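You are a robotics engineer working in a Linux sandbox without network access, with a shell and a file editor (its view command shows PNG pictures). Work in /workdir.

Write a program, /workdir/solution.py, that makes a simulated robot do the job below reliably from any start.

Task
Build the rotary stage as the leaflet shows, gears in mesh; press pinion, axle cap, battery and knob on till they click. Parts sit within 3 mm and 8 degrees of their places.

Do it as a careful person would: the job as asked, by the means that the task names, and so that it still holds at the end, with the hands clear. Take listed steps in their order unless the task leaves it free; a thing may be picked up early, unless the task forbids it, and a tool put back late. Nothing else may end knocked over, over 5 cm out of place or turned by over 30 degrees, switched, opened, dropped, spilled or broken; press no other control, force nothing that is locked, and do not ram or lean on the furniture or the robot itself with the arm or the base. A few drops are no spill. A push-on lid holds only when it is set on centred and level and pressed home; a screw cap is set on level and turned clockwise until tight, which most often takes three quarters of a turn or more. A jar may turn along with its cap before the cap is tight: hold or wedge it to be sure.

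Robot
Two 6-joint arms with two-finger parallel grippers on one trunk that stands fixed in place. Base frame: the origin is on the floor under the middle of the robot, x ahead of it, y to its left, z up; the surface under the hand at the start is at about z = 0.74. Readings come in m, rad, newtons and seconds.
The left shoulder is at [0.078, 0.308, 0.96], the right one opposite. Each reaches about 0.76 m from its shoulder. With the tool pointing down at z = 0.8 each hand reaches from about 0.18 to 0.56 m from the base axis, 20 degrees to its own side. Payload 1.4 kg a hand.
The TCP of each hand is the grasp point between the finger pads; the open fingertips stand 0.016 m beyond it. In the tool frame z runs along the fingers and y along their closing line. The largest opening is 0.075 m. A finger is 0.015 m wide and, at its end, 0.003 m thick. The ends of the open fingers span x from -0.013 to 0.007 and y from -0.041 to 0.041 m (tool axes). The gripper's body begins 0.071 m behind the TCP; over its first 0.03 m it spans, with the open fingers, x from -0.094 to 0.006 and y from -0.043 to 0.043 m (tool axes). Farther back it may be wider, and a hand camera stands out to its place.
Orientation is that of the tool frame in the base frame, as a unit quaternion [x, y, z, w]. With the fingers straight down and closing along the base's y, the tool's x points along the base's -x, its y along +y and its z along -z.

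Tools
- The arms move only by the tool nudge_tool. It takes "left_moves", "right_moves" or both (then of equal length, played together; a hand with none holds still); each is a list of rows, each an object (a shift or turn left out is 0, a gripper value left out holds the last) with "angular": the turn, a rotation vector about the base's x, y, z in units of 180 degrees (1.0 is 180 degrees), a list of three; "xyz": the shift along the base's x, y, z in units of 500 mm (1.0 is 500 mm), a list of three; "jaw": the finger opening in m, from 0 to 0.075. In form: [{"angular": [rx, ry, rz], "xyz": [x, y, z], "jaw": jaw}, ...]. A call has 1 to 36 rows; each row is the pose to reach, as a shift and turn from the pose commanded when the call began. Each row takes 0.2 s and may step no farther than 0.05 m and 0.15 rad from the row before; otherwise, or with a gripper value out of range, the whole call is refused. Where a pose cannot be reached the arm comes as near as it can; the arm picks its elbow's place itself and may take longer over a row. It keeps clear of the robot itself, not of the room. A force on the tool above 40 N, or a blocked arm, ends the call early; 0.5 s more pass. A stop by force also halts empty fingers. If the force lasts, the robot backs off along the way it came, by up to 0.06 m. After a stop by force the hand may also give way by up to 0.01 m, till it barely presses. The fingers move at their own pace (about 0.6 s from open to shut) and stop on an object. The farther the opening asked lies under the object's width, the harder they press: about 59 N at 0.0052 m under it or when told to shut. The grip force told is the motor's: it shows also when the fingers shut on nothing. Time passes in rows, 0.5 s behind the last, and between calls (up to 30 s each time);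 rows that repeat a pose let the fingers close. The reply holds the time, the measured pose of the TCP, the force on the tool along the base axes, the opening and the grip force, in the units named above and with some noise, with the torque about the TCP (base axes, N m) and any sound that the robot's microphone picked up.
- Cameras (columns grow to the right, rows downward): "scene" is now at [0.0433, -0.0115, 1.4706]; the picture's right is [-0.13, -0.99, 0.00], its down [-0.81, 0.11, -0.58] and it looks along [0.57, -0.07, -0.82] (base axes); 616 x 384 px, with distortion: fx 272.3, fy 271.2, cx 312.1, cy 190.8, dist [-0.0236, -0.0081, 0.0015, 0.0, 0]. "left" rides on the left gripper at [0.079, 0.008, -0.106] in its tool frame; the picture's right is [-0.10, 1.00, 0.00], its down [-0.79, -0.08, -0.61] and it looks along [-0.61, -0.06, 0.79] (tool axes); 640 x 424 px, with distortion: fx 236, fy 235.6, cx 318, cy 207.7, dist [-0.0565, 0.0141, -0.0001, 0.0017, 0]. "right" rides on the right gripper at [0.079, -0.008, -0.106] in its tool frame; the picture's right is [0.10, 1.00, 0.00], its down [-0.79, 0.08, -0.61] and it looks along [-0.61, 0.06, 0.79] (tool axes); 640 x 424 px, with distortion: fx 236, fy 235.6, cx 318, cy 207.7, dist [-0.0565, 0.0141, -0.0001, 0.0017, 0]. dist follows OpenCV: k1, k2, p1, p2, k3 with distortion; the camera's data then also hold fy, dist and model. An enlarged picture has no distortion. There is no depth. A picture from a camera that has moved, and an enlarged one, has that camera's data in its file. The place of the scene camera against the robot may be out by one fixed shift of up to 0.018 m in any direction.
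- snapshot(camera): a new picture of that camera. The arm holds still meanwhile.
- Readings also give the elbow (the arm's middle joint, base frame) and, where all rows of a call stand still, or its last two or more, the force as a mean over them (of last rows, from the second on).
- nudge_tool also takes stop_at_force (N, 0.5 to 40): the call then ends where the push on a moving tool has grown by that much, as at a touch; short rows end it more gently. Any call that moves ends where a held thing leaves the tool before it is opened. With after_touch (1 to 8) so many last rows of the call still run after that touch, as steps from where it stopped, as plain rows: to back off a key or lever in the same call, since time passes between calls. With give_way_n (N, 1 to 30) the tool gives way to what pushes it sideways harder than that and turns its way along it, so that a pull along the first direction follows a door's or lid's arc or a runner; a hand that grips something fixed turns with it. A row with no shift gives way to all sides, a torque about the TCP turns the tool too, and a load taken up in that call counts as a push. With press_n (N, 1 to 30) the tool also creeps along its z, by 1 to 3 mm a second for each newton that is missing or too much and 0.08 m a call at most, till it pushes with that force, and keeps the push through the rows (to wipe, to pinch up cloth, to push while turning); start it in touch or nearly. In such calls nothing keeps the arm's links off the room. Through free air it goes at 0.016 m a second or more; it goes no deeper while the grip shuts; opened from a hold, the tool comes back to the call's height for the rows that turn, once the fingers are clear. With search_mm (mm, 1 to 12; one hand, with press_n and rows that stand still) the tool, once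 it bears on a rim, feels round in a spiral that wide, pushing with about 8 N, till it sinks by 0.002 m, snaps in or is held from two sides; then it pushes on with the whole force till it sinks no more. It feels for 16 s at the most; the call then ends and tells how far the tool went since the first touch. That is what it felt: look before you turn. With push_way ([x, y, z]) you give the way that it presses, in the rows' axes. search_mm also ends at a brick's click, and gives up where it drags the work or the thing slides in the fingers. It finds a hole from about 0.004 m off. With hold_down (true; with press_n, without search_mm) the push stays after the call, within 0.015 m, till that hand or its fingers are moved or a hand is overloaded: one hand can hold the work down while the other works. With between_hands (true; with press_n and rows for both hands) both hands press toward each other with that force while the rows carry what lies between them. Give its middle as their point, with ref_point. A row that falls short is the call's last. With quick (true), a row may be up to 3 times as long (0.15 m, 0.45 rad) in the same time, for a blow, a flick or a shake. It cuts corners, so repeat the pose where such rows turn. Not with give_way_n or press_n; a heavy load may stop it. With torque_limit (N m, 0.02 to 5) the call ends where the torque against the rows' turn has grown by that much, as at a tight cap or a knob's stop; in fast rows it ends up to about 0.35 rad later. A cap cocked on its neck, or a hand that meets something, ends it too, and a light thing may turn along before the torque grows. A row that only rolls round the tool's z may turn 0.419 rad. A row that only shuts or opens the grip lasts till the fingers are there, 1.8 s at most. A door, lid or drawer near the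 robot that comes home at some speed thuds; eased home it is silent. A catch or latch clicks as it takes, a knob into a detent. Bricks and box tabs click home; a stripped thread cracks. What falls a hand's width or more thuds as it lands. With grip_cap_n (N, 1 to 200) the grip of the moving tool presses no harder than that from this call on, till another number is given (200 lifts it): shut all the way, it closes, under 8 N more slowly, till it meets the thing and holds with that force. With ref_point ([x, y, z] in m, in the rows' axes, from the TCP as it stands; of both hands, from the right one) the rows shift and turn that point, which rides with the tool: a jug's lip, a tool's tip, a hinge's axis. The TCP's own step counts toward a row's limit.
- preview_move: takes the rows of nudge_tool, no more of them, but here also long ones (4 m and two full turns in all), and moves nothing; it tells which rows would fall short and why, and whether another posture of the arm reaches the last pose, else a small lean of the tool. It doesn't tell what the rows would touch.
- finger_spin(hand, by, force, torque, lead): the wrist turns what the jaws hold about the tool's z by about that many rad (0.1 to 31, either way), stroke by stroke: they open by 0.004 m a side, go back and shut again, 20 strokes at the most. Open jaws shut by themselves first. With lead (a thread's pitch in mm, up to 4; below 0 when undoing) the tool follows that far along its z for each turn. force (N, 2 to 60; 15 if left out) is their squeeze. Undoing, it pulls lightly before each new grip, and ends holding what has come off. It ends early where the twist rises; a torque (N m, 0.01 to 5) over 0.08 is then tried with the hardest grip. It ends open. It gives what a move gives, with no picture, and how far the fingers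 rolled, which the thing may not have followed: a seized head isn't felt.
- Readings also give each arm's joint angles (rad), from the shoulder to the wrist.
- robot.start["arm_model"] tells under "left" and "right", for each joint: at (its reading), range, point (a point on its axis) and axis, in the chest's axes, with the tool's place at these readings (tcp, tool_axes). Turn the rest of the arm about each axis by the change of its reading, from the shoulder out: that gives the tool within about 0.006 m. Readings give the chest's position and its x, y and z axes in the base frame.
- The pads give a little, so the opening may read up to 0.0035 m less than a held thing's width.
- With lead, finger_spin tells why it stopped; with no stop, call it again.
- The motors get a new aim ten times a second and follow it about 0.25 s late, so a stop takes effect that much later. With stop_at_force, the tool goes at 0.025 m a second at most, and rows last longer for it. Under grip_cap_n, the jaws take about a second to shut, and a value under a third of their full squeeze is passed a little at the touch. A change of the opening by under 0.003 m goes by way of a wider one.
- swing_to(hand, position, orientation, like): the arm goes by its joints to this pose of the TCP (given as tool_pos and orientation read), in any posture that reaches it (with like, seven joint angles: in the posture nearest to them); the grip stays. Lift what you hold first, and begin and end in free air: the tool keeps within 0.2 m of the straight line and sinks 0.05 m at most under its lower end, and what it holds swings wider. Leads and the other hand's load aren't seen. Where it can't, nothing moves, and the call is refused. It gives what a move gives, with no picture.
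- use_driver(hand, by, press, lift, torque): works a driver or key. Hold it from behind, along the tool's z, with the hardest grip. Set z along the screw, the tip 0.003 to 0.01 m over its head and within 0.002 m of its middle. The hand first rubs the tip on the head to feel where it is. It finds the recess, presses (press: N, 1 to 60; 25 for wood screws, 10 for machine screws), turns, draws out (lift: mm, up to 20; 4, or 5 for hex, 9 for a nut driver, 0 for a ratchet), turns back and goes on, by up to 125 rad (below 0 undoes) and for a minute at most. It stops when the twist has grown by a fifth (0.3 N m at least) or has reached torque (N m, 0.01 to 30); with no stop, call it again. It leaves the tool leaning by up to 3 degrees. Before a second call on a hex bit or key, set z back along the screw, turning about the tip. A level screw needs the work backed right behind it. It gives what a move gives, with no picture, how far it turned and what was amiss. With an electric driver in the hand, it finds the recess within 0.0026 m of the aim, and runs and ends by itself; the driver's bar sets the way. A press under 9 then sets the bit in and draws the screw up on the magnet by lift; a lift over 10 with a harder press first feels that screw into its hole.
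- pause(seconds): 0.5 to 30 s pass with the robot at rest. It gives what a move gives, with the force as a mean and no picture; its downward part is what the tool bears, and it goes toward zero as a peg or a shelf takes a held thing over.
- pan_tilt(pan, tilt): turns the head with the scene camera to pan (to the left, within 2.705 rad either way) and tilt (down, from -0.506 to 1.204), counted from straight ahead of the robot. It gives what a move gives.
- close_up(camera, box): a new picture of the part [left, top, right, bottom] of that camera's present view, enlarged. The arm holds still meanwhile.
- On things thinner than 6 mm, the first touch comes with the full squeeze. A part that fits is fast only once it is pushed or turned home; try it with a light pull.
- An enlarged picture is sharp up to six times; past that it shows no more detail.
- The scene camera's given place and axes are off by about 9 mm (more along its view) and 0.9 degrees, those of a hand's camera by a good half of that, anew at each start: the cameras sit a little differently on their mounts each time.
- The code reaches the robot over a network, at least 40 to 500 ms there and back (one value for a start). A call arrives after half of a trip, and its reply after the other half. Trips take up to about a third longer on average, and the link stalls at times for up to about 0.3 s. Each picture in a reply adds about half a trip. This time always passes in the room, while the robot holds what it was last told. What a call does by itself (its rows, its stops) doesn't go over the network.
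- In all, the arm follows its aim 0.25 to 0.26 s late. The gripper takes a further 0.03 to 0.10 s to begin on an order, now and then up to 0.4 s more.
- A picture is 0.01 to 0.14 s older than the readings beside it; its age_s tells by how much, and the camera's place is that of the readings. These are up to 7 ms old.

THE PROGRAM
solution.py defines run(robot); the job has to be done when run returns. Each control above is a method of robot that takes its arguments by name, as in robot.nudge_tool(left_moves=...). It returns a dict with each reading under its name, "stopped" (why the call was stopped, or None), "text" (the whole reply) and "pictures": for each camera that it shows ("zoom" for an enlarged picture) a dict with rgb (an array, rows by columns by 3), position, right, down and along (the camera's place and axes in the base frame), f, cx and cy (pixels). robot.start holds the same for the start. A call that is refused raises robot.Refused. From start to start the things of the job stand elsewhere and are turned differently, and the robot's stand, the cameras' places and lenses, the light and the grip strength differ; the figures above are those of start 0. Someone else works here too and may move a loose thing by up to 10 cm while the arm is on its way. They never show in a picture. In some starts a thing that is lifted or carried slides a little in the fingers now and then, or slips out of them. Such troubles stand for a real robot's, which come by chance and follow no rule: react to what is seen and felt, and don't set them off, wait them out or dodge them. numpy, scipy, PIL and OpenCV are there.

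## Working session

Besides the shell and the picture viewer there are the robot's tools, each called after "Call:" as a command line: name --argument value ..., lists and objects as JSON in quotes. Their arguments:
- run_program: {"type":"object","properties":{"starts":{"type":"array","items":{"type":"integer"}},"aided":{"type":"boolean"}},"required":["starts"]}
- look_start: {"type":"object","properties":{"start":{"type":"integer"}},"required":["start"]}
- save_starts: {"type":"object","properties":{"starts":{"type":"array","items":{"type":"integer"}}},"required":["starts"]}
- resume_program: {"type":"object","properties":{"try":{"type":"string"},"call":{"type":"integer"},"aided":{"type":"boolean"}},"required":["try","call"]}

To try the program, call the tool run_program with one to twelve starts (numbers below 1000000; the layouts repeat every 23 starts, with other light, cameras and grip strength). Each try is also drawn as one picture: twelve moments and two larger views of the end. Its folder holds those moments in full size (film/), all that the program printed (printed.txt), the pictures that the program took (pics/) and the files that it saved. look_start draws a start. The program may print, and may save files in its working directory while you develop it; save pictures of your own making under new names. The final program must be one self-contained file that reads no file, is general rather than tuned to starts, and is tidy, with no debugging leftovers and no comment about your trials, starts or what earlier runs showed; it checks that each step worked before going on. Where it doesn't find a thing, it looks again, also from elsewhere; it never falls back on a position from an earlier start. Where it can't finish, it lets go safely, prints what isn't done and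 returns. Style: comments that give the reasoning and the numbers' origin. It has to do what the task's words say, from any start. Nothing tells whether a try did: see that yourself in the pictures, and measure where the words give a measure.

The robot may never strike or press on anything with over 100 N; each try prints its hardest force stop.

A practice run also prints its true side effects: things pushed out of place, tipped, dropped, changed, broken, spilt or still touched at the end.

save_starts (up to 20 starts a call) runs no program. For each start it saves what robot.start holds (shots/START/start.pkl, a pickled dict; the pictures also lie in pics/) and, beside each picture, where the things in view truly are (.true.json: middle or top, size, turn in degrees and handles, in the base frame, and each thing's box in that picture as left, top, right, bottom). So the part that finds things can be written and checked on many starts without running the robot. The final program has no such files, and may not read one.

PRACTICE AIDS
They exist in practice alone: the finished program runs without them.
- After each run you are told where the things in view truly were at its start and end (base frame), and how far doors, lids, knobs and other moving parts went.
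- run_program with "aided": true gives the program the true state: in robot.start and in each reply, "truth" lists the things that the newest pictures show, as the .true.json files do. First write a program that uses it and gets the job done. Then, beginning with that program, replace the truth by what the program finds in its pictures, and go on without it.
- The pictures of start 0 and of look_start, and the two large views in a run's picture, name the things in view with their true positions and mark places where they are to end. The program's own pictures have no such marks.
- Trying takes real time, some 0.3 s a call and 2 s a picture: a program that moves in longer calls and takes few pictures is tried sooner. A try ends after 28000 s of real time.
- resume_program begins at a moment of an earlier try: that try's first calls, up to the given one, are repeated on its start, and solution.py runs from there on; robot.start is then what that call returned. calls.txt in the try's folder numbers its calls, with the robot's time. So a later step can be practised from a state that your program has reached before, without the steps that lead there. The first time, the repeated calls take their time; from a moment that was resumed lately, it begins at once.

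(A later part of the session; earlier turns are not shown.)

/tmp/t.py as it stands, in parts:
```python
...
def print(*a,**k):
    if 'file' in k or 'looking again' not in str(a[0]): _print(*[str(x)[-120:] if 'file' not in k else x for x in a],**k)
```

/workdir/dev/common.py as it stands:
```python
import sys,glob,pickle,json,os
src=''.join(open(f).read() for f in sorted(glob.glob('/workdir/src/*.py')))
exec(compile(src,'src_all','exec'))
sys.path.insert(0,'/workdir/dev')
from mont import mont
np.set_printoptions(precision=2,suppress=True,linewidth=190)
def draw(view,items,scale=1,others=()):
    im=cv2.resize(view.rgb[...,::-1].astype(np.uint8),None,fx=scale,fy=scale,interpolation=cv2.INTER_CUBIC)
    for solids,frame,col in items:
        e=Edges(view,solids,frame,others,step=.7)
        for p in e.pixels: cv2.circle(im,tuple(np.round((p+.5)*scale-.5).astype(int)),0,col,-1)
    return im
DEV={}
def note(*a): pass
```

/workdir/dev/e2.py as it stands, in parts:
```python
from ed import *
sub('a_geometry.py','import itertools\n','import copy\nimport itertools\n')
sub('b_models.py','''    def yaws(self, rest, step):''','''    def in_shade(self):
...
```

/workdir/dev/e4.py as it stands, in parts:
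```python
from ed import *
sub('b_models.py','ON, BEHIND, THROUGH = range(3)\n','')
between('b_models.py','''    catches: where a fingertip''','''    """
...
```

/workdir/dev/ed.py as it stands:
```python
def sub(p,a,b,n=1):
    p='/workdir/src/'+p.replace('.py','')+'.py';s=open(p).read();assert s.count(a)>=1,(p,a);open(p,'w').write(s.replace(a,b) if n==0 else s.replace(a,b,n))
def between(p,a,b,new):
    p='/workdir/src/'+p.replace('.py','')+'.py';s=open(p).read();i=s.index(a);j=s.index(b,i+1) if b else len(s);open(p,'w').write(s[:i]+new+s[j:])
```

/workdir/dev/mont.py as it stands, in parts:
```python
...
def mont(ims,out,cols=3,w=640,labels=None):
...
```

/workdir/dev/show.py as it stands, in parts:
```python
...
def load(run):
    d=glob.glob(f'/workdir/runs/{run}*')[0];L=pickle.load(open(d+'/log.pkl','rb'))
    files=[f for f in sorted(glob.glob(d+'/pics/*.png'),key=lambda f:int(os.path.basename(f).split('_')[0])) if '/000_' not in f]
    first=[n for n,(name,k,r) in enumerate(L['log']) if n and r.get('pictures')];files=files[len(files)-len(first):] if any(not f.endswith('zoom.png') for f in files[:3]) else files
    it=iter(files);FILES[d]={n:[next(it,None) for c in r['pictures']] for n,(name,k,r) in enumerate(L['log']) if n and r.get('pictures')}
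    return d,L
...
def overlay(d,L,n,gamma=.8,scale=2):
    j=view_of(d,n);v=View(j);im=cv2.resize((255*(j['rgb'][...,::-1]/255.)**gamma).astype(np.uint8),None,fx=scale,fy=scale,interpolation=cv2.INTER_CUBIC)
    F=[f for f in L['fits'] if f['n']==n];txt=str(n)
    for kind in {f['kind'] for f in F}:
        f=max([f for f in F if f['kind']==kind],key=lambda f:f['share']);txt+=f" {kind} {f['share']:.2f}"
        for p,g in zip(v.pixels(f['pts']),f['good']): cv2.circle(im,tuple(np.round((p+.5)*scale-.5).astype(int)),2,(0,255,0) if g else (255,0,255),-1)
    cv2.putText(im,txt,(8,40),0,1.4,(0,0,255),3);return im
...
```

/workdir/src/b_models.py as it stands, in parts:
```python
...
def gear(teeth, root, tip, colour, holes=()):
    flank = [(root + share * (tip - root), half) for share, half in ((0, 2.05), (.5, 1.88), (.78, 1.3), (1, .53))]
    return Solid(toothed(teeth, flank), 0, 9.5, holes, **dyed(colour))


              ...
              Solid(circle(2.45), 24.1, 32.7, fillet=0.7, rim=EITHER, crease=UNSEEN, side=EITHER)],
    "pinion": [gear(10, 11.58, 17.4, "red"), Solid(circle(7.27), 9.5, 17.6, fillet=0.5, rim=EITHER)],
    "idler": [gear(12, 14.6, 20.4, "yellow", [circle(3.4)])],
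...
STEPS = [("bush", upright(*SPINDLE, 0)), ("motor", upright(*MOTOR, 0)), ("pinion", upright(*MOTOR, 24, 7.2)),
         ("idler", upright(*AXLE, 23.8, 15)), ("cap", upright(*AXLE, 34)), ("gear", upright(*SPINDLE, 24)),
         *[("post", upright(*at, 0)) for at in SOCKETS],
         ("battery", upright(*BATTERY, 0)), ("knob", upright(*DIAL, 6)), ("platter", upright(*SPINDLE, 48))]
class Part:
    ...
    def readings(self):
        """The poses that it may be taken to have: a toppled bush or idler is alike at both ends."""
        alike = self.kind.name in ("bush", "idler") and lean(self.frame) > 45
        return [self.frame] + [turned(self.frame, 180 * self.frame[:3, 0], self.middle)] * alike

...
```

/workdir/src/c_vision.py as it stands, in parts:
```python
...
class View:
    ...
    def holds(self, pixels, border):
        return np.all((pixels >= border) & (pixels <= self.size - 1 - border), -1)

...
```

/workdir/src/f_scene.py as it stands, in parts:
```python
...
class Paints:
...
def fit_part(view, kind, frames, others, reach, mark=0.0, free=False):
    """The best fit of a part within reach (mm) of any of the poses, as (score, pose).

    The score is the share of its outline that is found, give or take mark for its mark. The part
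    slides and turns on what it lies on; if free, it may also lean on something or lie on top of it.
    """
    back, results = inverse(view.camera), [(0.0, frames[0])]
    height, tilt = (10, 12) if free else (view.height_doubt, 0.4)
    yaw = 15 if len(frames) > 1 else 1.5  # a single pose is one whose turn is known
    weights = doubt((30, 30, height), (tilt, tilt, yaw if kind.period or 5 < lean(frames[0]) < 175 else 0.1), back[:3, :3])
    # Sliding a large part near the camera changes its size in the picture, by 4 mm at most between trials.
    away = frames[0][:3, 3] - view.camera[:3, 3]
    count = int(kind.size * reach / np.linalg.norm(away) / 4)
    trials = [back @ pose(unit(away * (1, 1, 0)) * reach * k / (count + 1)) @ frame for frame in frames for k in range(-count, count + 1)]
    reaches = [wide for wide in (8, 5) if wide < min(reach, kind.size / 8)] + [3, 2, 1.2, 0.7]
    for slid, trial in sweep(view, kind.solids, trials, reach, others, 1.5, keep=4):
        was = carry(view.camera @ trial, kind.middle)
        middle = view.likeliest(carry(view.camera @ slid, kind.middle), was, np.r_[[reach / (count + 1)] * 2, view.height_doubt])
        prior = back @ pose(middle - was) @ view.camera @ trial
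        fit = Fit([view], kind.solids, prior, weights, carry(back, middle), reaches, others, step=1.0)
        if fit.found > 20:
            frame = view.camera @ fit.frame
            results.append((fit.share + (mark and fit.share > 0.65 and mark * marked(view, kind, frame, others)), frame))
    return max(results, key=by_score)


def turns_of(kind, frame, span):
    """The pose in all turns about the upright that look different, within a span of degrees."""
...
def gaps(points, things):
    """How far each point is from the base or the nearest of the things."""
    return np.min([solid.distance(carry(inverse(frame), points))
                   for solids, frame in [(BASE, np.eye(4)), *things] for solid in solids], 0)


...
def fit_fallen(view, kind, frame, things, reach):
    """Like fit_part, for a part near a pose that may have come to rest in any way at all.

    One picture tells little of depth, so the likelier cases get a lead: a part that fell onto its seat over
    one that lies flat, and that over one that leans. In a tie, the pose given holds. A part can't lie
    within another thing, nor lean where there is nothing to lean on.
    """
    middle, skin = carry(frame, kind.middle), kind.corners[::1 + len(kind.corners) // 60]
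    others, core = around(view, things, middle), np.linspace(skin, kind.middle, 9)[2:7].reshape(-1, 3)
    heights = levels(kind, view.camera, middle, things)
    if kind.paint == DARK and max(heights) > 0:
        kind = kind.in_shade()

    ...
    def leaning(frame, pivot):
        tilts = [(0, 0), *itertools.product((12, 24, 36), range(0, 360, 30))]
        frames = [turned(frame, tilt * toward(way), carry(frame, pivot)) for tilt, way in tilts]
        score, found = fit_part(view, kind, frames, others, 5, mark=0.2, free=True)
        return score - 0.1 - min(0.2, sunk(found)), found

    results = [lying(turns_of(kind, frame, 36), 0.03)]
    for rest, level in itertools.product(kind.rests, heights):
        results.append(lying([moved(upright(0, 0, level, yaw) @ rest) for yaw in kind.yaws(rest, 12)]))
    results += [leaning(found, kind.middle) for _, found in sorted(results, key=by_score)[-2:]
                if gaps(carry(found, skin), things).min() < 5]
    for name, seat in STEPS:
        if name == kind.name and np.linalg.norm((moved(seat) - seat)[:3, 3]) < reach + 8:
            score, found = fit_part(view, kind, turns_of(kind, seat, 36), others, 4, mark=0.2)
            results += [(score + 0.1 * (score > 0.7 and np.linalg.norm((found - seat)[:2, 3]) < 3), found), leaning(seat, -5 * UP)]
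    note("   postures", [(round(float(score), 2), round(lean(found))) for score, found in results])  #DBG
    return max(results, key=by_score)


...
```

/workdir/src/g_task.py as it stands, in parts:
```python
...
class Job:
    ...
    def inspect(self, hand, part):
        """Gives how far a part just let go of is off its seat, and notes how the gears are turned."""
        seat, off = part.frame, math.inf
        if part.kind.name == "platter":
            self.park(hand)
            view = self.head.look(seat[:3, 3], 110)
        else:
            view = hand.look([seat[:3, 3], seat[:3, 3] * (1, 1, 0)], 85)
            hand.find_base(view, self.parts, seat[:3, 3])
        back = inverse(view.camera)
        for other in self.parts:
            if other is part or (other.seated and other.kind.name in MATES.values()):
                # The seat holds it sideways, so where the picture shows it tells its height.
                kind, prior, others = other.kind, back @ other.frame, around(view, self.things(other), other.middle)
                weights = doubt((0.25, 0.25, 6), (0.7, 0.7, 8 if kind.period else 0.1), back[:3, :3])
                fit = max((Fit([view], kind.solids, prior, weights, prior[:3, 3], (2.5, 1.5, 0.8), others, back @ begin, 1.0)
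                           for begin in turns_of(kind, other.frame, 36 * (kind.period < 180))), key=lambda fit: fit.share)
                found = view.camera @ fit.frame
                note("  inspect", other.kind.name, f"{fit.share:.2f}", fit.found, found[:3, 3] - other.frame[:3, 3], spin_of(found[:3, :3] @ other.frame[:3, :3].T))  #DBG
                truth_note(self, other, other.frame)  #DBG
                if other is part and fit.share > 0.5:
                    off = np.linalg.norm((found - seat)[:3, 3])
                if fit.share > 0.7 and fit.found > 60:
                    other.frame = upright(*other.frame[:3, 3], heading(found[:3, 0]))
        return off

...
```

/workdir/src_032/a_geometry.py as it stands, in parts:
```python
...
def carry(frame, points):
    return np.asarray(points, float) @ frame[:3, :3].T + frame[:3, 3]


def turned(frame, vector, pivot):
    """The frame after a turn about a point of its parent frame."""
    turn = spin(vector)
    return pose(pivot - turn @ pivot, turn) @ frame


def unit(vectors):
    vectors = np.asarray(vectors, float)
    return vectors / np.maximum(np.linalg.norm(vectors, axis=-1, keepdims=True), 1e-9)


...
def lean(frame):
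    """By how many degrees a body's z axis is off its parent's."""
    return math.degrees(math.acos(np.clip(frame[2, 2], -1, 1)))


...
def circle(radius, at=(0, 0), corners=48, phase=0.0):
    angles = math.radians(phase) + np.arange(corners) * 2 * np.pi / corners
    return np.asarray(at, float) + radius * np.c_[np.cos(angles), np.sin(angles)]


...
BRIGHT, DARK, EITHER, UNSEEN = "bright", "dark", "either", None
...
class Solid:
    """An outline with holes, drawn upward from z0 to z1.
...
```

Call:
run_program --starts '[32,34,37,40,42,43,53,68]' --aided true

```text
start 32: the program ran to its end; ended at 742 s after 426 calls; force stops 0; side effects: none; picture: runs/036_start32/film.png
truly, at the start (base frame, m): roller post middle [0.283, -0.113, 0.764], turned -118.0 degrees; roller post middle [0.338, 0.327, 0.764], turned -143.0 degrees; roller post middle [0.582, -0.201, 0.764], turned 73.0 degrees; brass bush middle [0.345, 0.257, 0.752], turned -150.0 degrees; gear motor middle [0.413, -0.216, 0.756], turned 98.0 degrees; yellow idler gear middle [0.346, -0.292, 0.745], turned 116.0 degrees; blue drive gear middle [0.64, -0.292, 0.752], turned 174.0 degrees; stage platter middle [0.529, 0.219, 0.759], turned -102.0 degrees; red pinion middle [0.517, -0.204, 0.749], turned 64.0 degrees; axle cap middle [0.382, 0.131, 0.746], turned -28.0 degrees; stage battery middle [0.327, -0.384, 0.752], turned -57.0 degrees; speed knob middle [0.462, -0.275, 0.748], turned 119.0 degrees; stage base middle [0.468, -0.055, 0.767], turned -90.0 degrees; platter rest middle [0.529, 0.219, 0.75], turned -112.0 degrees
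truly, at the end (base frame, m): roller post middle [0.538, -0.061, 0.776], turned -128.0 degrees; roller post middle [0.444, 0.011, 0.776], turned -83.0 degrees; roller post middle [0.416, -0.102, 0.776], turned -127.0 degrees; brass bush middle [0.468, -0.055, 0.764], turned 116.0 degrees; gear motor middle [0.466, -0.117, 0.768], turned 90.0 degrees; yellow idler gear middle [0.495, -0.102, 0.781], turned 30.0 degrees; blue drive gear middle [0.468, -0.055, 0.788], turned 121.0 degrees; stage platter middle [0.469, -0.055, 0.799], turned -90.0 degrees; red pinion middle [0.466, -0.117, 0.785], turned -162.0 degrees; axle cap middle [0.495, -0.102, 0.792], turned 81.0 degrees; stage battery middle [0.394, -0.027, 0.764], turned 90.0 degrees; speed knob middle [0.389, -0.134, 0.767], turned 69.0 degrees; beech test block middle [0.363, -0.795, 0.757], turned -85.0 degrees; bouillon box middle [0.463, -0.795, 0.756], turned -96.0 degrees
The rotary stage is built.

start 34: the program ran to its end; ended at 634 s after 417 calls; force stops 0; side effects: none; picture: runs/036_start34/film.png
truly, at the start (base frame, m): roller post middle [0.496, 0.442, 0.764], turned -73.0 degrees; roller post middle [0.439, 0.219, 0.764], turned 170.0 degrees; roller post middle [0.373, 0.38, 0.764], turned -164.0 degrees; brass bush middle [0.376, -0.061, 0.752], turned -83.0 degrees; gear motor middle [0.432, -0.128, 0.756], turned 42.0 degrees; yellow idler gear middle [0.438, -0.356, 0.745], turned -19.0 degrees; blue drive gear middle [0.66, -0.15, 0.752], turned -95.0 degrees; stage platter middle [0.587, 0.28, 0.759], turned -95.0 degrees; red pinion middle [0.374, -0.19, 0.749], turned -100.0 degrees; axle cap middle [0.563, -0.173, 0.746], turned -74.0 degrees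; stage battery middle [0.638, -0.239, 0.752], turned 163.0 degrees; speed knob middle [0.38, -0.269, 0.748], turned -33.0 degrees; stage base middle [0.518, 0.045, 0.767], turned -90.0 degrees; beech test block middle [0.413, -0.695, 0.757], turned -85.0 degrees; platter rest middle [0.587, 0.28, 0.75], turned -105.0 degrees; bouillon box middle [0.513, -0.695, 0.756], turned -96.0 degrees
truly, at the end (base frame, m): roller post middle [0.494, 0.11, 0.776], turned 7.0 degrees; roller post middle [0.588, 0.039, 0.776], turned -150.0 degrees; roller post middle [0.467, -0.002, 0.776], turned 76.0 degrees; brass bush middle [0.518, 0.045, 0.764], turned 116.0 degrees; gear motor middle [0.516, -0.017, 0.768], turned 90.0 degrees; yellow idler gear middle [0.546, -0.002, 0.781], turned 60.0 degrees; blue drive gear middle [0.518, 0.045, 0.788], turned -106.0 degrees; stage platter middle [0.519, 0.045, 0.799], turned -90.0 degrees; red pinion middle [0.516, -0.017, 0.785], turned -18.0 degrees; axle cap middle [0.545, -0.002, 0.792], turned -24.0 degrees; stage battery middle [0.444, 0.073, 0.764], turned -90.0 degrees; speed knob middle [0.439, -0.034, 0.767], turned -73.0 degrees; beech test block middle [0.413, -0.695, 0.757], turned -85.0 degrees; bouillon box middle [0.513, -0.695, 0.756], turned -96.0 degrees
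The rotary stage is built.

start 37: the program ran to its end; ended at 752 s after 478 calls; force stops 0; side effects: none; picture: runs/036_start37/film.png
truly, at the start (base frame, m): roller post middle [0.322, 0.37, 0.764], turned -105.0 degrees; roller post middle [0.397, 0.504, 0.764], turned -53.0 degrees; roller post middle [0.293, 0.207, 0.764], turned 1.0 degrees; brass bush middle [0.603, 0.189, 0.752], turned 155.0 degrees; gear motor middle [0.358, -0.283, 0.756], turned -90.0 degrees; yellow idler gear middle [0.705, -0.252, 0.745], turned 30.0 degrees; blue drive gear middle [0.523, -0.093, 0.752], turned 145.0 degrees; stage platter middle [0.443, 0.359, 0.759], turned -95.0 degrees; red pinion middle [0.563, -0.214, 0.749], turned -8.0 degrees; axle cap middle [0.51, -0.218, 0.746], turned 46.0 degrees; stage battery middle [0.348, -0.144, 0.752], turned -175.0 degrees; speed knob middle [0.401, -0.043, 0.748], turned 91.0 degrees; beech test block middle [0.363, -0.645, 0.757], turned -85.0 degrees; stage base middle [0.468, 0.095, 0.767], turned -90.0 degrees; bouillon box middle [0.463, -0.645, 0.756], turned -96.0 degrees; platter rest middle [0.443, 0.359, 0.75], turned -105.0 degrees
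truly, at the end (base frame, m): roller post middle [0.538, 0.088, 0.776], turned 65.0 degrees; roller post middle [0.444, 0.16, 0.776], turned -133.0 degrees; roller post middle [0.416, 0.049, 0.776], turned -99.0 degrees; brass bush middle [0.468, 0.095, 0.764], turned -12.0 degrees; gear motor middle [0.465, 0.032, 0.768], turned -90.0 degrees; yellow idler gear middle [0.495, 0.048, 0.781], turned 31.0 degrees; blue drive gear middle [0.468, 0.095, 0.788], turned 103.0 degrees; stage platter middle [0.469, 0.096, 0.799], turned -90.0 degrees; red pinion middle [0.465, 0.032, 0.785], turned 17.0 degrees; axle cap middle [0.495, 0.048, 0.792], turned 86.0 degrees; stage battery middle [0.394, 0.123, 0.764], turned -90.0 degrees; speed knob middle [0.389, 0.016, 0.767], turned -28.0 degrees; beech test block middle [0.363, -0.645, 0.757], turned -85.0 degrees; bouillon box middle [0.463, -0.645, 0.756], turned -96.0 degrees; platter rest middle [0.443, 0.357, 0.75], turned -105.0 degrees; brown carton left bottom flap middle [0.373, -0.845, 0.748], turned to 0.0 degrees (shut 90.0, open 0.0)
truly, parts that move: brown carton left bottom flap turns from 90 (shut) to 0 (open) degrees: 0 at the start, 0 to 0 on the way, 0 at the end
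the bush doesn't sit on its seat; looking again
the right camera doesn't show the gear where it was; looking again
The rotary stage is built.

start 40: the program ran to its end; ended at 711 s after 469 calls; force stops 0; side effects: none; picture: runs/036_start40/film.png
truly, at the start (base frame, m): roller post middle [0.365, 0.332, 0.764], turned 106.0 degrees; roller post middle [0.615, 0.071, 0.764], turned -88.0 degrees; roller post middle [0.359, 0.205, 0.764], turned 99.0 degrees; brass bush middle [0.595, 0.124, 0.752], turned 168.0 degrees; gear motor middle [0.318, -0.121, 0.756], turned -55.0 degrees; yellow idler gear middle [0.635, -0.032, 0.745], turned 93.0 degrees; blue drive gear middle [0.605, -0.242, 0.752], turned 84.0 degrees; stage platter middle [0.553, 0.258, 0.759], turned -75.0 degrees; red pinion middle [0.502, -0.192, 0.749], turned 176.0 degrees; axle cap middle [0.342, 0.137, 0.746], turned 47.0 degrees; stage battery middle [0.403, -0.358, 0.752], turned -30.0 degrees; speed knob middle [0.452, -0.274, 0.748], turned 128.0 degrees; stage base middle [0.468, -0.005, 0.767], turned -90.0 degrees; platter rest middle [0.553, 0.258, 0.75], turned -85.0 degrees
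truly, at the end (base frame, m): roller post middle [0.444, 0.061, 0.776], turned 135.0 degrees; roller post middle [0.416, -0.052, 0.776], turned -118.0 degrees; roller post middle [0.538, -0.011, 0.776], turned -171.0 degrees; brass bush middle [0.468, -0.005, 0.764], turned 98.0 degrees; gear motor middle [0.466, -0.068, 0.768], turned -90.0 degrees; yellow idler gear middle [0.495, -0.052, 0.781], turned 59.0 degrees; blue drive gear middle [0.468, -0.005, 0.788], turned 60.0 degrees; stage platter middle [0.468, -0.004, 0.799], turned -90.0 degrees; red pinion middle [0.466, -0.068, 0.785], turned 126.0 degrees; axle cap middle [0.495, -0.052, 0.792], turned 20.0 degrees; stage battery middle [0.394, 0.023, 0.764], turned 90.0 degrees; speed knob middle [0.389, -0.084, 0.767], turned 37.0 degrees; beech test block middle [0.363, -0.745, 0.757], turned -85.0 degrees; bouillon box middle [0.463, -0.745, 0.756], turned -96.0 degrees
the right camera doesn't show the pinion where it was; looking again
the fingers met something on their way to the pinion; looking again
the post doesn't sit on its seat; looking again
The rotary stage is built.

start 42: the program ran to its end; ended at 682 s after 412 calls; force stops 0; side effects: none; picture: runs/036_start42/film.png
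truly, at the start (base frame, m): roller post middle [0.342, 0.198, 0.764], turned 107.0 degrees; roller post middle [0.629, 0.024, 0.764], turned 162.0 degrees; roller post middle [0.421, -0.202, 0.764], turned 39.0 degrees; brass bush middle [0.362, 0.098, 0.752], turned 127.0 degrees; gear motor middle [0.472, -0.309, 0.756], turned -6.0 degrees; yellow idler gear middle [0.354, -0.302, 0.745], turned 51.0 degrees; blue drive gear middle [0.588, -0.36, 0.752], turned 133.0 degrees; stage platter middle [0.512, 0.169, 0.759], turned -90.0 degrees; red pinion middle [0.376, -0.404, 0.749], turned -1.0 degrees; axle cap middle [0.339, -0.097, 0.746], turned 173.0 degrees; stage battery middle [0.581, -0.242, 0.752], turned 106.0 degrees; speed knob middle [0.657, -0.119, 0.748], turned -129.0 degrees; platter rest middle [0.512, 0.169, 0.75], turned -100.0 degrees; stage base middle [0.468, -0.055, 0.767], turned -90.0 degrees; beech test block middle [0.363, -0.795, 0.757], turned -85.0 degrees
truly, at the end (base frame, m): roller post middle [0.444, 0.011, 0.776], turned 177.0 degrees; roller post middle [0.416, -0.102, 0.776], turned 132.0 degrees; roller post middle [0.538, -0.061, 0.776], turned 99.0 degrees; brass bush middle [0.468, -0.055, 0.764], turned -99.0 degrees; gear motor middle [0.466, -0.118, 0.768], turned -90.0 degrees; yellow idler gear middle [0.495, -0.102, 0.781], turned 60.0 degrees; blue drive gear middle [0.468, -0.055, 0.788], turned 90.0 degrees; stage platter middle [0.469, -0.055, 0.799], turned -90.0 degrees; red pinion middle [0.466, -0.118, 0.785], turned 54.0 degrees; axle cap middle [0.495, -0.102, 0.792], turned 113.0 degrees; stage battery middle [0.394, -0.027, 0.764], turned 90.0 degrees; speed knob middle [0.389, -0.134, 0.767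], turned -178.0 degrees; beech test block middle [0.363, -0.795, 0.757], turned -85.0 degrees; bouillon box middle [0.463, -0.795, 0.756], turned -96.0 degrees
the right camera doesn't show the idler where it was; looking again
The rotary stage is built.

start 43: the program ran to its end; ended at 676 s after 426 calls; force stops 0; side effects: none; picture: runs/036_start43/film.png
truly, at the start (base frame, m): roller post middle [0.378, 0.267, 0.764], turned -43.0 degrees; roller post middle [0.438, 0.473, 0.764], turned 123.0 degrees; roller post middle [0.376, 0.334, 0.764], turned -6.0 degrees; brass bush middle [0.648, 0.203, 0.752], turned -55.0 degrees; gear motor middle [0.327, -0.024, 0.756], turned 165.0 degrees; yellow idler gear middle [0.419, -0.09, 0.745], turned -82.0 degrees; blue drive gear middle [0.595, -0.112, 0.752], turned -40.0 degrees; stage platter middle [0.531, 0.333, 0.759], turned -78.0 degrees; red pinion middle [0.454, -0.23, 0.749], turned 140.0 degrees; axle cap middle [0.316, 0.168, 0.746], turned -51.0 degrees; stage battery middle [0.56, -0.209, 0.752], turned 173.0 degrees; speed knob middle [0.337, -0.209, 0.748], turned -151.0 degrees; stage base middle [0.468, 0.095, 0.767], turned -90.0 degrees; platter rest middle [0.531, 0.333, 0.75], turned -88.0 degrees
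truly, at the end (base frame, m): roller post middle [0.416, 0.049, 0.776], turned -103.0 degrees; roller post middle [0.444, 0.161, 0.776], turned -67.0 degrees; roller post middle [0.538, 0.089, 0.776], turned 5.0 degrees; brass bush middle [0.468, 0.095, 0.764], turned -135.0 degrees; gear motor middle [0.465, 0.033, 0.768], turned -90.0 degrees; yellow idler gear middle [0.495, 0.049, 0.781], turned -1.0 degrees; blue drive gear middle [0.468, 0.095, 0.788], turned -15.0 degrees; stage platter middle [0.468, 0.095, 0.799], turned -90.0 degrees; red pinion middle [0.465, 0.033, 0.785], turned -90.0 degrees; axle cap middle [0.495, 0.048, 0.792], turned -112.0 degrees; stage battery middle [0.394, 0.123, 0.764], turned -90.0 degrees; speed knob middle [0.389, 0.016, 0.767], turned 71.0 degrees; beech test block middle [0.363, -0.645, 0.757], turned -85.0 degrees; bouillon box middle [0.463, -0.645, 0.756], turned -96.0 degrees; brown carton left bottom flap middle [0.373, -0.845, 0.748], turned to 0.0 degrees (shut 90.0, open 0.0); gelatin box middle [0.568, -0.645, 0.755], turned -82.0 degrees
truly, parts that move: brown carton left bottom flap turns from 90 (shut) to 0 (open) degrees: 0 at the start, 0 to 0 on the way, 0 at the end; brown carton front bottom flap turns from 90 (shut) to 0 (open) degrees: 0 at the start, 0 to 0 on the way, 0 at the end
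The rotary stage is built.

start 53: the program ran to its end; ended at 810 s after 431 calls; force stops 0; side effects: none; picture: runs/036_start53/film.png
truly, at the start (base frame, m): roller post middle [0.293, 0.248, 0.764], turned 128.0 degrees; roller post middle [0.638, 0.023, 0.764], turned -168.0 degrees; roller post middle [0.404, 0.276, 0.764], turned 176.0 degrees; brass bush middle [0.404, 0.087, 0.752], turned 85.0 degrees; gear motor middle [0.331, -0.192, 0.756], turned 26.0 degrees; yellow idler gear middle [0.413, -0.454, 0.745], turned 61.0 degrees; blue drive gear middle [0.548, -0.252, 0.752], turned 170.0 degrees; stage platter middle [0.548, 0.175, 0.759], turned -84.0 degrees; red pinion middle [0.659, -0.339, 0.749], turned -67.0 degrees; axle cap middle [0.417, -0.373, 0.746], turned 124.0 degrees; stage battery middle [0.418, -0.29, 0.752], turned 96.0 degrees; speed knob middle [0.528, -0.327, 0.748], turned -32.0 degrees; stage base middle [0.468, -0.055, 0.767], turned -90.0 degrees; platter rest middle [0.548, 0.175, 0.75], turned -94.0 degrees
truly, at the end (base frame, m): roller post middle [0.538, -0.061, 0.776], turned 58.0 degrees; roller post middle [0.416, -0.102, 0.776], turned 142.0 degrees; roller post middle [0.444, 0.01, 0.776], turned -144.0 degrees; brass bush middle [0.468, -0.055, 0.764], turned 71.0 degrees; gear motor middle [0.466, -0.117, 0.768], turned 90.0 degrees; yellow idler gear middle [0.495, -0.102, 0.781], turned 90.0 degrees; blue drive gear middle [0.468, -0.055, 0.788], turned -165.0 degrees; stage platter middle [0.468, -0.055, 0.799], turned -90.0 degrees; axle cap middle [0.495, -0.102, 0.792], turned 34.0 degrees; stage battery middle [0.394, -0.027, 0.764], turned -90.0 degrees; speed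 knob middle [0.389, -0.134, 0.767], turned -5.0 degrees; beech test block middle [0.363, -0.795, 0.757], turned -85.0 degrees; bouillon box middle [0.463, -0.795, 0.756], turned -96.0 degrees
The rotary stage is built.

start 68: the program ran to its end; ended at 758 s after 442 calls; force stops 0; side effects: none; picture: runs/036_start68/film.png
truly, at the start (base frame, m): roller post middle [0.445, 0.437, 0.764], turned 79.0 degrees; roller post middle [0.366, 0.415, 0.764], turned -59.0 degrees; roller post middle [0.333, 0.223, 0.764], turned 100.0 degrees; brass bush middle [0.504, 0.413, 0.752], turned -32.0 degrees; gear motor middle [0.611, 0.015, 0.756], turned -128.0 degrees; yellow idler gear middle [0.537, -0.13, 0.745], turned 84.0 degrees; blue drive gear middle [0.71, -0.232, 0.752], turned 177.0 degrees; stage platter middle [0.524, 0.274, 0.759], turned -88.0 degrees; red pinion middle [0.627, -0.253, 0.749], turned -88.0 degrees; axle cap middle [0.36, -0.217, 0.746], turned 169.0 degrees; stage battery middle [0.499, -0.202, 0.752], turned 18.0 degrees; speed knob middle [0.372, -0.118, 0.748], turned -121.0 degrees; stage base middle [0.468, 0.045, 0.767], turned -90.0 degrees; platter rest middle [0.524, 0.274, 0.75], turned -98.0 degrees; beech test block middle [0.363, -0.695, 0.757], turned -85.0 degrees; bouillon box middle [0.463, -0.695, 0.756], turned -96.0 degrees
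truly, at the end (base frame, m): roller post middle [0.538, 0.039, 0.776], turned 80.0 degrees; roller post middle [0.416, -0.002, 0.776], turned -159.0 degrees; roller post middle [0.444, 0.111, 0.776], turned 100.0 degrees; brass bush middle [0.468, 0.045, 0.764], turned 47.0 degrees; gear motor middle [0.465, -0.018, 0.768], turned -90.0 degrees; yellow idler gear middle [0.495, -0.002, 0.781], turned 121.0 degrees; blue drive gear middle [0.468, 0.045, 0.788], turned 148.0 degrees; stage platter middle [0.468, 0.045, 0.799], turned -90.0 degrees; red pinion middle [0.465, -0.018, 0.785], turned -91.0 degrees; axle cap middle [0.495, -0.002, 0.792], turned 138.0 degrees; stage battery middle [0.394, 0.073, 0.764], turned 90.0 degrees; speed knob middle [0.389, -0.034, 0.767], turned 89.0 degrees; beech test block middle [0.363, -0.695, 0.757], turned -85.0 degrees; bouillon box middle [0.463, -0.695, 0.756], turned -96.0 degrees; gelatin box middle [0.568, -0.695, 0.755], turned -82.0 degrees
The rotary stage is built.
```

```bash
cd /workdir; python3 dev/summ.py 036
```

```text
== 036_start32 [426] The rotary stage is built.
      [328] battery right tilt 0 width 21 cost 0.0 sights 7
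   [426]   inspect pinion 0.20 2.0 [-0.  0.  0.] [-0. -0.  3.]
   END all seated phases [-7, -15, 1] base moved 0
== 036_start34 [417] The rotary stage is built.
   END all seated phases [-7, -15, -1] base moved 0
== 036_start37 [478] The rotary stage is built.
   [59] TROUBLE the bush doesn't sit on its seat 
      [72] motor right tilt 27 width 36 cost 0.5 sights 7
      [107] pinion right tilt 10 width 34.8 cost 0.1 sights 13
      [192] cap right tilt 27 width 16 cost 1.0 sights 10
   [239]   locate gear 0.08 moved [ -3.8 -37.9  -4.4] yaw -6.0 lean 0
   [239] TROUBLE the right camera doesn't show the gear where it was 
      [318] post left tilt 0 width 20 cost 0.0 sights 8
   END all seated phases [-8, -14, -2] base moved 0
== 036_start40 [469] The rotary stage is built.
      [31] bush left tilt 27 width 18 cost 1.1 sights 7
   [103]   locate pinion 0.00 moved [0. 0. 0.] yaw -32.0 lean 0
   [103] TROUBLE the right camera doesn't show the pinion where it was 
   [110] pinion right tilt 40 width 34.8 cost 11.6 goal [  19.1 -167.4    5.4] lean 90 angles [  2.9  57.5  74.1  60.   38.9 -78.2]
   [113] pinion right tilt 40 width 34.8 cost 11.6 goal [  19.1 -167.4    5.4] lean 90 angles [  3.   57.2  74.4  60.1  38.8 -78.2]
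   [120] TROUBLE the fingers met something on their way to the pinion 
   [181]    !! nudge_tool stopped in row 6 (right hand): the force on the tool changed by as much as was asked; the commanded pose now lies on the row's line, as far along as the tool got
      [192] cap right tilt 10 width 16 cost 0.8 sights 9
   [324] TROUBLE the post doesn't sit on its seat 
   [361]    !! nudge_tool stopped in row 4 (left hand): the force on the tool changed by as much as was asked; the commanded pose now lies on the row's line, as far along as the tool got
      [372] battery right tilt 10 width 21 cost 0.1 sights 9
   END all seated phases [-7, 14, 0] base moved 0
== 036_start42 [412] The rotary stage is built.
   [127]   locate idler 0.00 moved [0. 0. 0.] yaw -8.8 lean 0
   [127] TROUBLE the right camera doesn't show the idler where it was 
   END all seated phases [-7, -15, 0] base moved 0
== 036_start43 [426] The rotary stage is built.
      [30] bush left tilt 33 width 18 cost 1.3 sights 7
      [102] pinion right tilt 10 width 34.8 cost 0.1 sights 7
   END all seated phases [-7, 14, 0] base moved 0
== 036_start53 [431] The rotary stage is built.
   [84]    !! nudge_tool stopped in row 5 (right hand): the force on the tool changed by as much as was asked; the commanded pose now lies on the row's line, as far along as the tool got
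      [125] idler right tilt 10 width 40.8 cost 0.1 sights 9
      [260] post left tilt 0 width 20 cost 0.0 sights 8
      [366] knob right tilt 0 width 21 cost 0.0 sights 8
   END all seated phases [-7, -15, 0] base moved 0
== 036_start68 [442] The rotary stage is built.
   [57]   inspect bush 0.61 83.0 [-0.   0.2  0.3] [-0.3  0.   0. ]
      [64] motor left tilt 38 width 36 cost 1.0 sights 9
      [104] pinion right tilt 27 width 34.8 cost 0.5 sights 11
      [311] post left tilt 0 width 20 cost 0.0 sights 9
   END all seated phases [-8, -14, -2] base moved 0
```

```bash
cd /workdir; sed -n '/^\[5[0-9]\]/p;/^\[6[0-9]\]/p' runs/036_start37/notes.txt | cut -c1-170 | tail -9; echo; sed -n '/^\[10[3-9]\]/p;/^\[1[12][0-9]\]/p' runs/036_start40/notes.txt | cut -c1-220|head -24;echo; sed -n '/^\[31[6-9]\]/p;/^\[3[23][0-9]\]/p' runs/036_start40/notes.txt | cut -c1-170|head -14; cd dev; python3 - <<'EOF'
from show import *
ims=[]
for run,ns in (('036_start37',[59]),('036_start40',[324,110,113])):
    d,L=load(run);ims+=[overlay(d,L,n) for n in ns]
mont(ims,'/workdir/pics/m.png',2,760)
EOF
```

```text
[53]       truth-est [ 0.3 -0.3  0.4] tilt 0 yaw 79.0
[55]   at [-0.2 -0.2 -0.7] turn [-0.1 -0.2  0.2] F [-1.8  1.3  4.9] w 16.2  
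[55]       truth-est [0.2 0.2 0.7] tilt 0 yaw 79.0
[59]   inspect bush 0.85 105.0 [-0.3  0.2 -3.5] [-0.6 -0.3  0. ]
[59]       truth-est [0. 0. 0.] tilt 0 yaw 78.0
[59] TROUBLE the bush doesn't sit on its seat 
[67]    postures [(0.66, 0), (0.64, 1), (0.12, 90), (0.63, 5), (0.65, 1), (1.04, 1), (0.62, 3)]
[67]   survey bush [ 0.2  0.2 -0.5] yaw 0 lean 0
[67] ADOPT bush [ 0.2  0.2 -0.5]

[103]   locate pinion 0.00 moved [0. 0. 0.] yaw -32.0 lean 0
[103] TROUBLE the right camera doesn't show the pinion where it was 
[110]    postures [(0.42, 90), (0.95, 0), (0.39, 90), (0.95, 180), (0.38, 141)]
[110]   survey pinion [132.6 -35.4   3.9] yaw -6 lean 180
[110] pinion right tilt 40 width 34.8 cost 11.6 goal [  19.1 -167.4    5.4] lean 90 angles [  2.9  57.5  74.1  60.   38.9 -78.2]
[113]    postures [(1.02, 180), (0.98, 1), (0.28, 90), (0.99, 180), (0.33, 141)]
[113]   locate pinion 1.02 moved [ 2.3  1.7 -8.2] yaw -5.6 lean 180
[113] pinion right tilt 40 width 34.8 cost 11.6 goal [  19.1 -167.4    5.4] lean 90 angles [  3.   57.2  74.4  60.1  38.8 -78.2]
[115]   locate pinion 0.96 moved [  3.    2.6 -10.4] yaw -5.6 lean 179
[117]   locate pinion 0.94 moved [ 0.2  0.5 -0.6] yaw -5.7 lean 179
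[119]   locate pinion 0.92 moved [-0.5 -0.1 -1. ] yaw -5.6 lean 179
[119]   miss [-0.9  1.2 -5.8] push 8.9
[120] TROUBLE the fingers met something on their way to the pinion 
[128]    postures [(0.4, 90), (0.95, 0), (0.4, 90), (0.95, 180), (0.39, 141)]
[128]   survey pinion [134.  -31.5 -12.8] yaw -6 lean 0
[128] pinion right tilt 10 width 34.8 cost 0.1 goal [62.5 -2.2 24. ] lean 0 angles [24.1 47.4 75.6 58.8  9.3 77.6]

[316]   at [-1.4 -0.1 14.9] turn [ 0.5 -0.2  0.1] F [-0.9 -0.2  0.8] w 18.6  
[316]       truth-est [0.2 0.1 0.1] tilt 1 yaw -135.0
[318]   at [-0.6  0.5  4.7] turn [-0.4  0.2 -0.1] F [ 1.6 -1.2 -0.3] w 18.6  
[318]       truth-est [0.3 0.4 0.3] tilt 1 yaw -135.0
[320]   at [-0.5  0.2 -0.3] turn [-0.6 -0.1 -0.1] F [ 2.2 -0.4  5.6] w 18.6  
[320]       truth-est [ 0.3 -0.2  0.3] tilt 1 yaw -135.0
[324]   inspect pinion 0.87 33.0 [ 0.2 -0.1  1.3] [ 0.2 -0.1  3.9]
[324]       truth-est [0.5 0.2 0. ] tilt 0 yaw -144.0
[324]   inspect idler 0.90 81.0 [ 0.3 -0.   0.1] [-0.   0.2 -1. ]
[324]       truth-est [ 0.1 -0.1  0.2] tilt 0 yaw 149.0
[324]   inspect post 0.76 79.0 [-0.2  0.3 -3. ] [-1.2 -0.8  0. ]
[324]       truth-est [-0.2 -0.1  0. ] tilt 0 yaw -135.0
[324] TROUBLE the post doesn't sit on its seat 
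[332]    postures [(0.9, 0), (1.14, 0), (0.43, 90), (0.96, 3), (1.0, 2), (1.24, 0), (1.0, 2)]
```

View /workdir/pics/m.png

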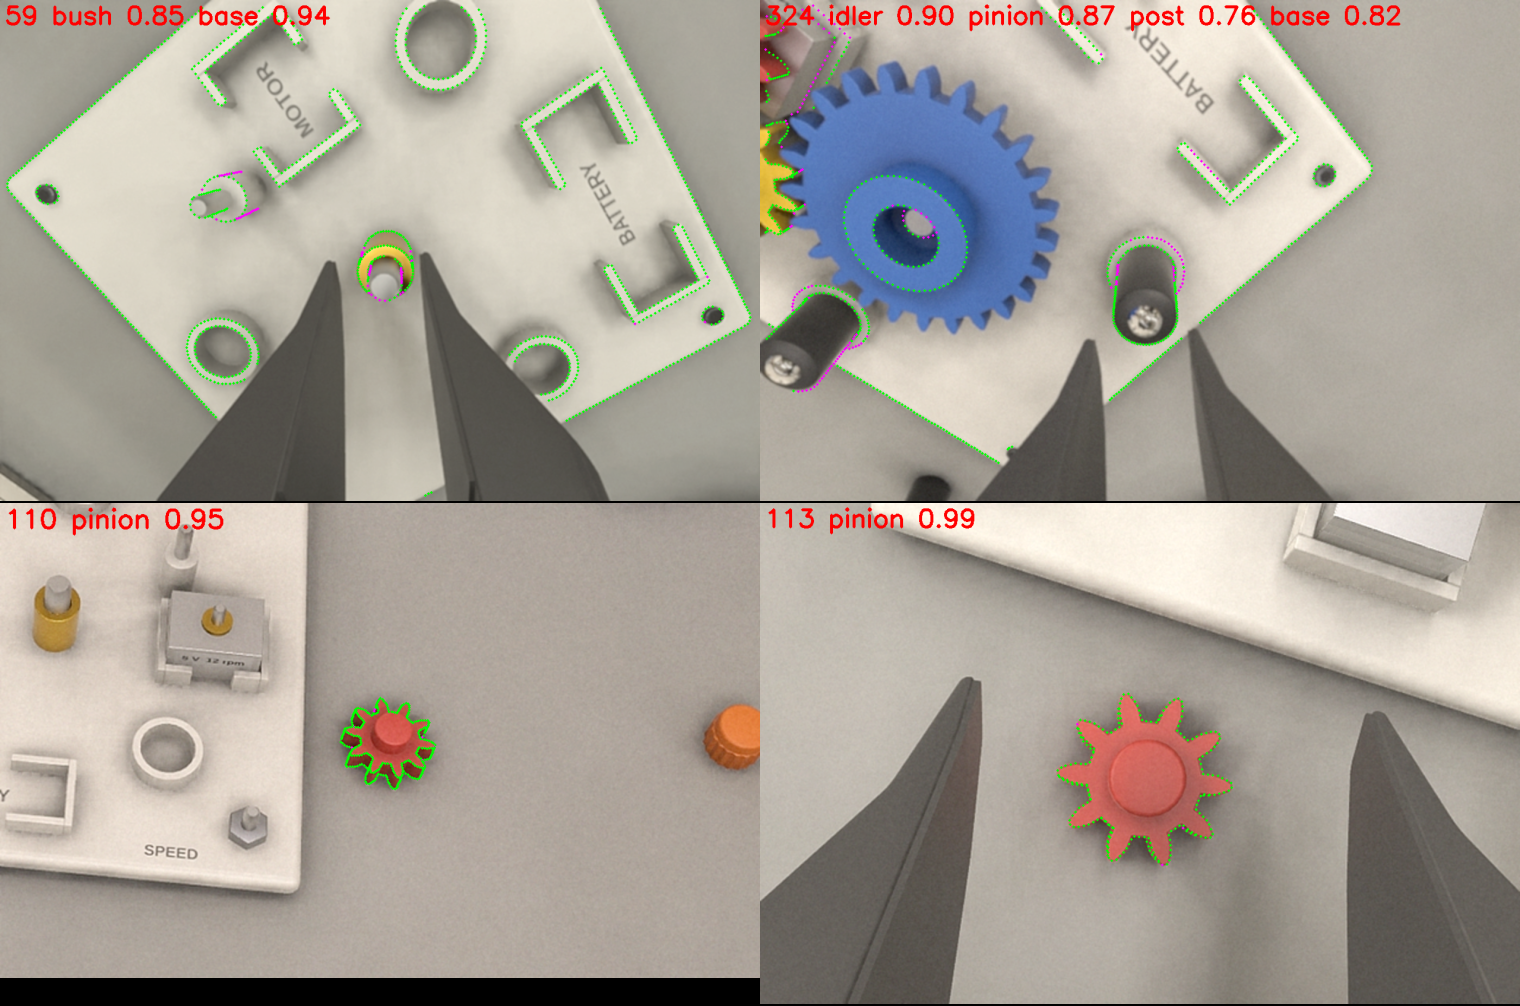

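```bash
cd /workdir/dev; grep -n 'locate pinion' ../runs/035_start76/notes.txt | cut -c1-110 | sed -n 4,12p; python3 - <<'EOF'
from show import *
d,L=load('035_start76')
ns=[n for n in range(170,200) if L['log'][n][0]=='close_up'][:8];print(ns)
mont([overlay(d,L,n) for n in ns[2:8]],'/workdir/pics/m.png',3,560)
EOF
```

```text
108:[177]   locate pinion 0.82 moved [-2.5 -1.4  1.5] yaw 135.5 lean 158
110:[179]   locate pinion 0.83 moved [-2.4  1.2 -3.1] yaw 135.6 lean 158
111:[181]   locate pinion 0.78 moved [-0.7  0.2  0.4] yaw 135.8 lean 158
112:[183]   locate pinion 0.79 moved [1.5 0.2 0.7] yaw 135.6 lean 158
120:[207]   locate pinion 0.96 moved [-4.4  1.1  4.1] yaw 105.4 lean 90
122:[209]   locate pinion 0.99 moved [-4.9  0.8  3.5] yaw 7.4 lean 91
123:[211]   locate pinion 0.92 moved [-0.8 -1.3  3.5] yaw -32.5 lean 90
124:[213]   locate pinion 0.98 moved [-0.5  1.2 -3.7] yaw -172.6 lean 90
126:[215]   locate pinion 0.95 moved [ 0.2 -0.1  0.1] yaw 168.6 lean 90
[170, 171, 172, 173, 174, 177, 179, 181]
```

View /workdir/pics/m.png

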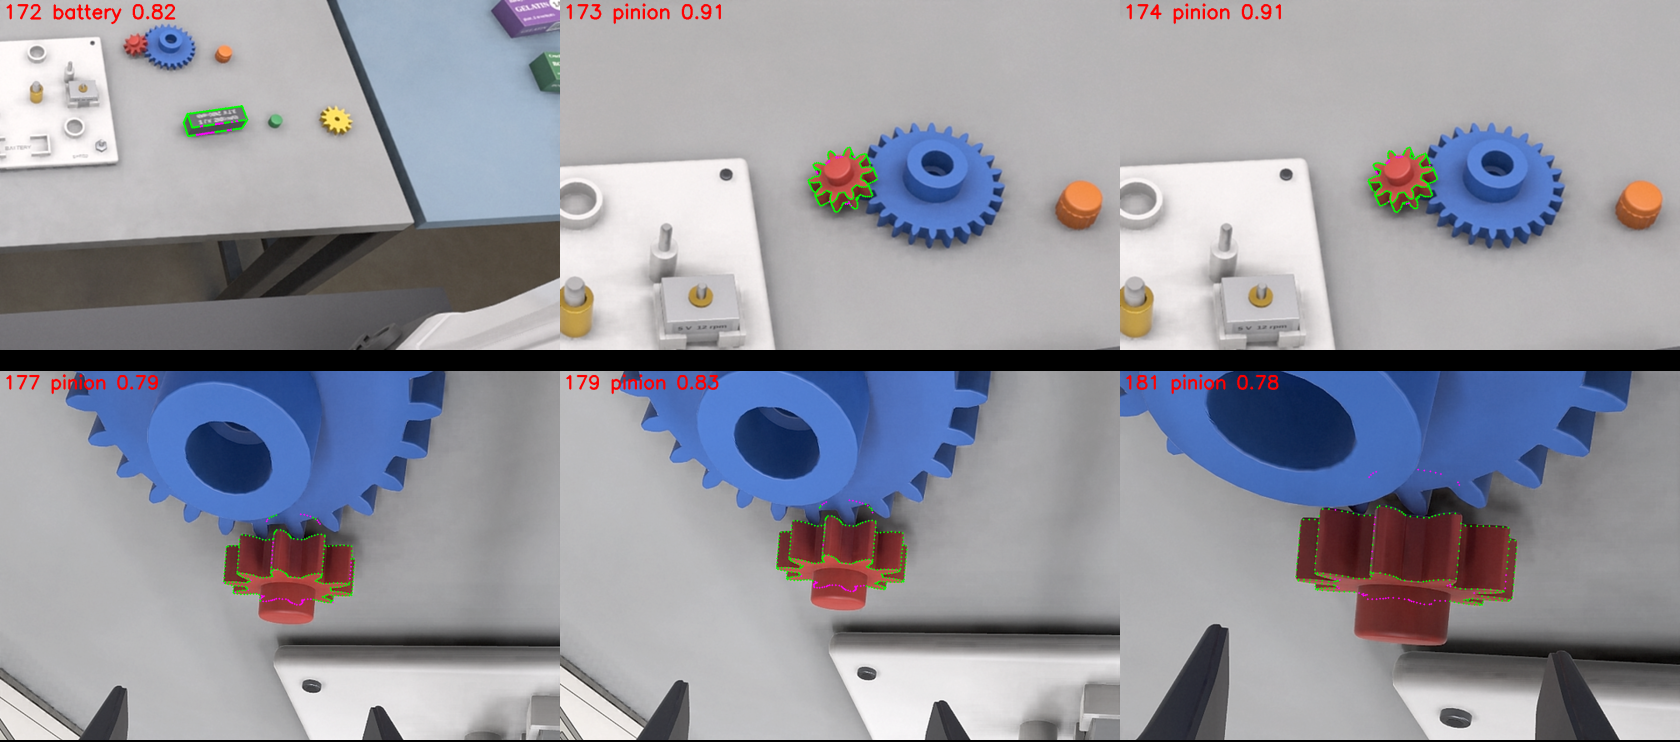

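```bash
cd /workdir/dev; cat > /tmp/e.py <<'EOF'
from ed import *
sub('b_models','''[gear(10, 11.58, 17.4, "red"), Solid(circle(7.27), 9.5, 17.6, fillet=0.5, rim=EITHER)]''','''[gear(10, 11.58, 17.4, "red", [circle(2.8)]), Solid(circle(7.27), 9.5, 17.6, fillet=0.5, rim=EITHER, side=EITHER)]''')
sub('a_geometry','''def unit(vectors):''','''def flipped(frame, middle):
    """The frame turned end for end about a point of its own."""
    return turned(frame, 180 * frame[:3, 0], carry(frame, middle))


def unit(vectors):''')
sub('b_models','''[turned(self.frame, 180 * self.frame[:3, 0], self.middle)]''','''[flipped(self.frame, self.kind.middle)]''')
sub('f_scene','''    for name, seat in STEPS:
        if name == kind.name and np''','''    score, found = max(results, key=by_score)
    if np.abs(settled(kind, found)[2, :3] @ np.array(kind.rests)[:, 2, :3].T).max() < 0.9999:
        results.append(leaning(flipped(found, kind.middle), kind.middle))
    for name, seat in STEPS:
        if name == kind.name and np''')
sub('f_scene','''    return max(results, key=by_score)


def settled''','''    return max(results, key=lambda result: result[0] + 0.04 * (lean(result[1]) < 45))


def settled''')
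sub('f_scene','''In a tie, the pose given holds.''','''In a tie, the pose given holds, or the one with the top up.''')
sub('g_task','''                    off = np.linalg.norm((found - seat)[:3, 3])''','''                    # Seen from straight above, its height is vague; but it can't be lower than its seat.
                    off = math.hypot(*(found - seat)[:2, 3], max(0, (found - seat)[2, 3]))''')
EOF
python3 - < /tmp/e.py
cat > /tmp/e.py <<'EOF'
from ed import *
between('f_scene','''    score, found = max(results, key=by_score)
    if np.abs''','''    for name, seat in STEPS:''','''    if max(results[-2:], key=by_score) is max(results, key=by_score):
        results.append(leaning(flipped(max(results, key=by_score)[1], kind.middle), kind.middle))
''')
between('f_scene','''    results += [leaning(found, kind.middle) for _''','''    for name, seat in STEPS:''','''    askew = [leaning(found, kind.middle) for _, found in sorted(results, key=by_score)[-2:] if gaps(carry(found, skin), things).min() < 5]
    results += askew + [leaning(flipped(found, kind.middle), kind.middle) for score, found in askew if score > 0.6]
''')
EOF
python3 - < /tmp/e.py; python3 t43.py 035_start76:165:pinion 036_start40:104:pinion 036_start40:121:pinion 035_start78:325:cap 035_start76:257:idler 035_start78:455:post 033_start75:554:post | grep -v 'postures \[(1.2\|look' | cut -c1-190
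```

```text
== 035_start76 150 169
   postures [(0.43, 90), (0.05, 0), (0.44, 90), (0.35, 180), (0.41, 142), (0.41, 73), (0.33, 90)]
   postures [(0.05, 0), (0.37, 0), (0.43, 90), (0.35, 180), (0.43, 141), (0.76, 158), (0.32, 90), (0.85, 22)]
FOUND (array([151.4,  82.4,  -6.6]), 22) 7s
== 036_start40 98 106
   postures [(0.42, 90), (0.93, 0), (0.38, 90), (0.9, 180), (0.37, 141)]
FOUND (array([134. , -31.5, -12.7]), 0) 2s
== 036_start40 106 124
   postures [(0.4, 90), (0.93, 0), (0.39, 90), (0.91, 180), (0.35, 141)]
FOUND (array([134. , -31.5, -12.8]), 0) 2s
== 035_start78 306 329
   postures [(0.35, 90), (0.91, 0), (1.01, 90), (0.7, 180), (-0.1, 0), (1.1, 113), (0.9, 67)]
FOUND (array([-22.5, -16.8,  15.6]), 113) 1s
== 035_start76 242 261
   postures [(-0.03, 0), (-0.06, 0), (0.17, 0), (-0.06, 90), (0.21, 90), (-0.07, 11), (0.85, 119), (0.85, 61)]
FOUND (array([265.9, -34.8,   8.7]), 61) 3s
== 035_start78 441 459
FOUND (array([146.1, 115. , -12.7]), 0) 3s
FOUND (array([-383.1, -130.1,  -12.5]), 0) 3s
   postures [(0.8, 0), (0.74, 0), (0.5, 0), (0.54, 90), (0.91, 90), (0.81, 14), (0.84, 81), (0.69, 130), (0.59, 121)]
FOUND (array([ 2.8, 51.9, 43.6]), 90) 4s
== 033_start75 521 556
   postures [(1.04, 90), (0.33, 0), (0.9, 90), (1.09, 86), (1.09, 86), (0.7, 90), (0.7, 88)]
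FOUND (array([-223.3,  -50.1,   -4.9]), 86) 4s
```

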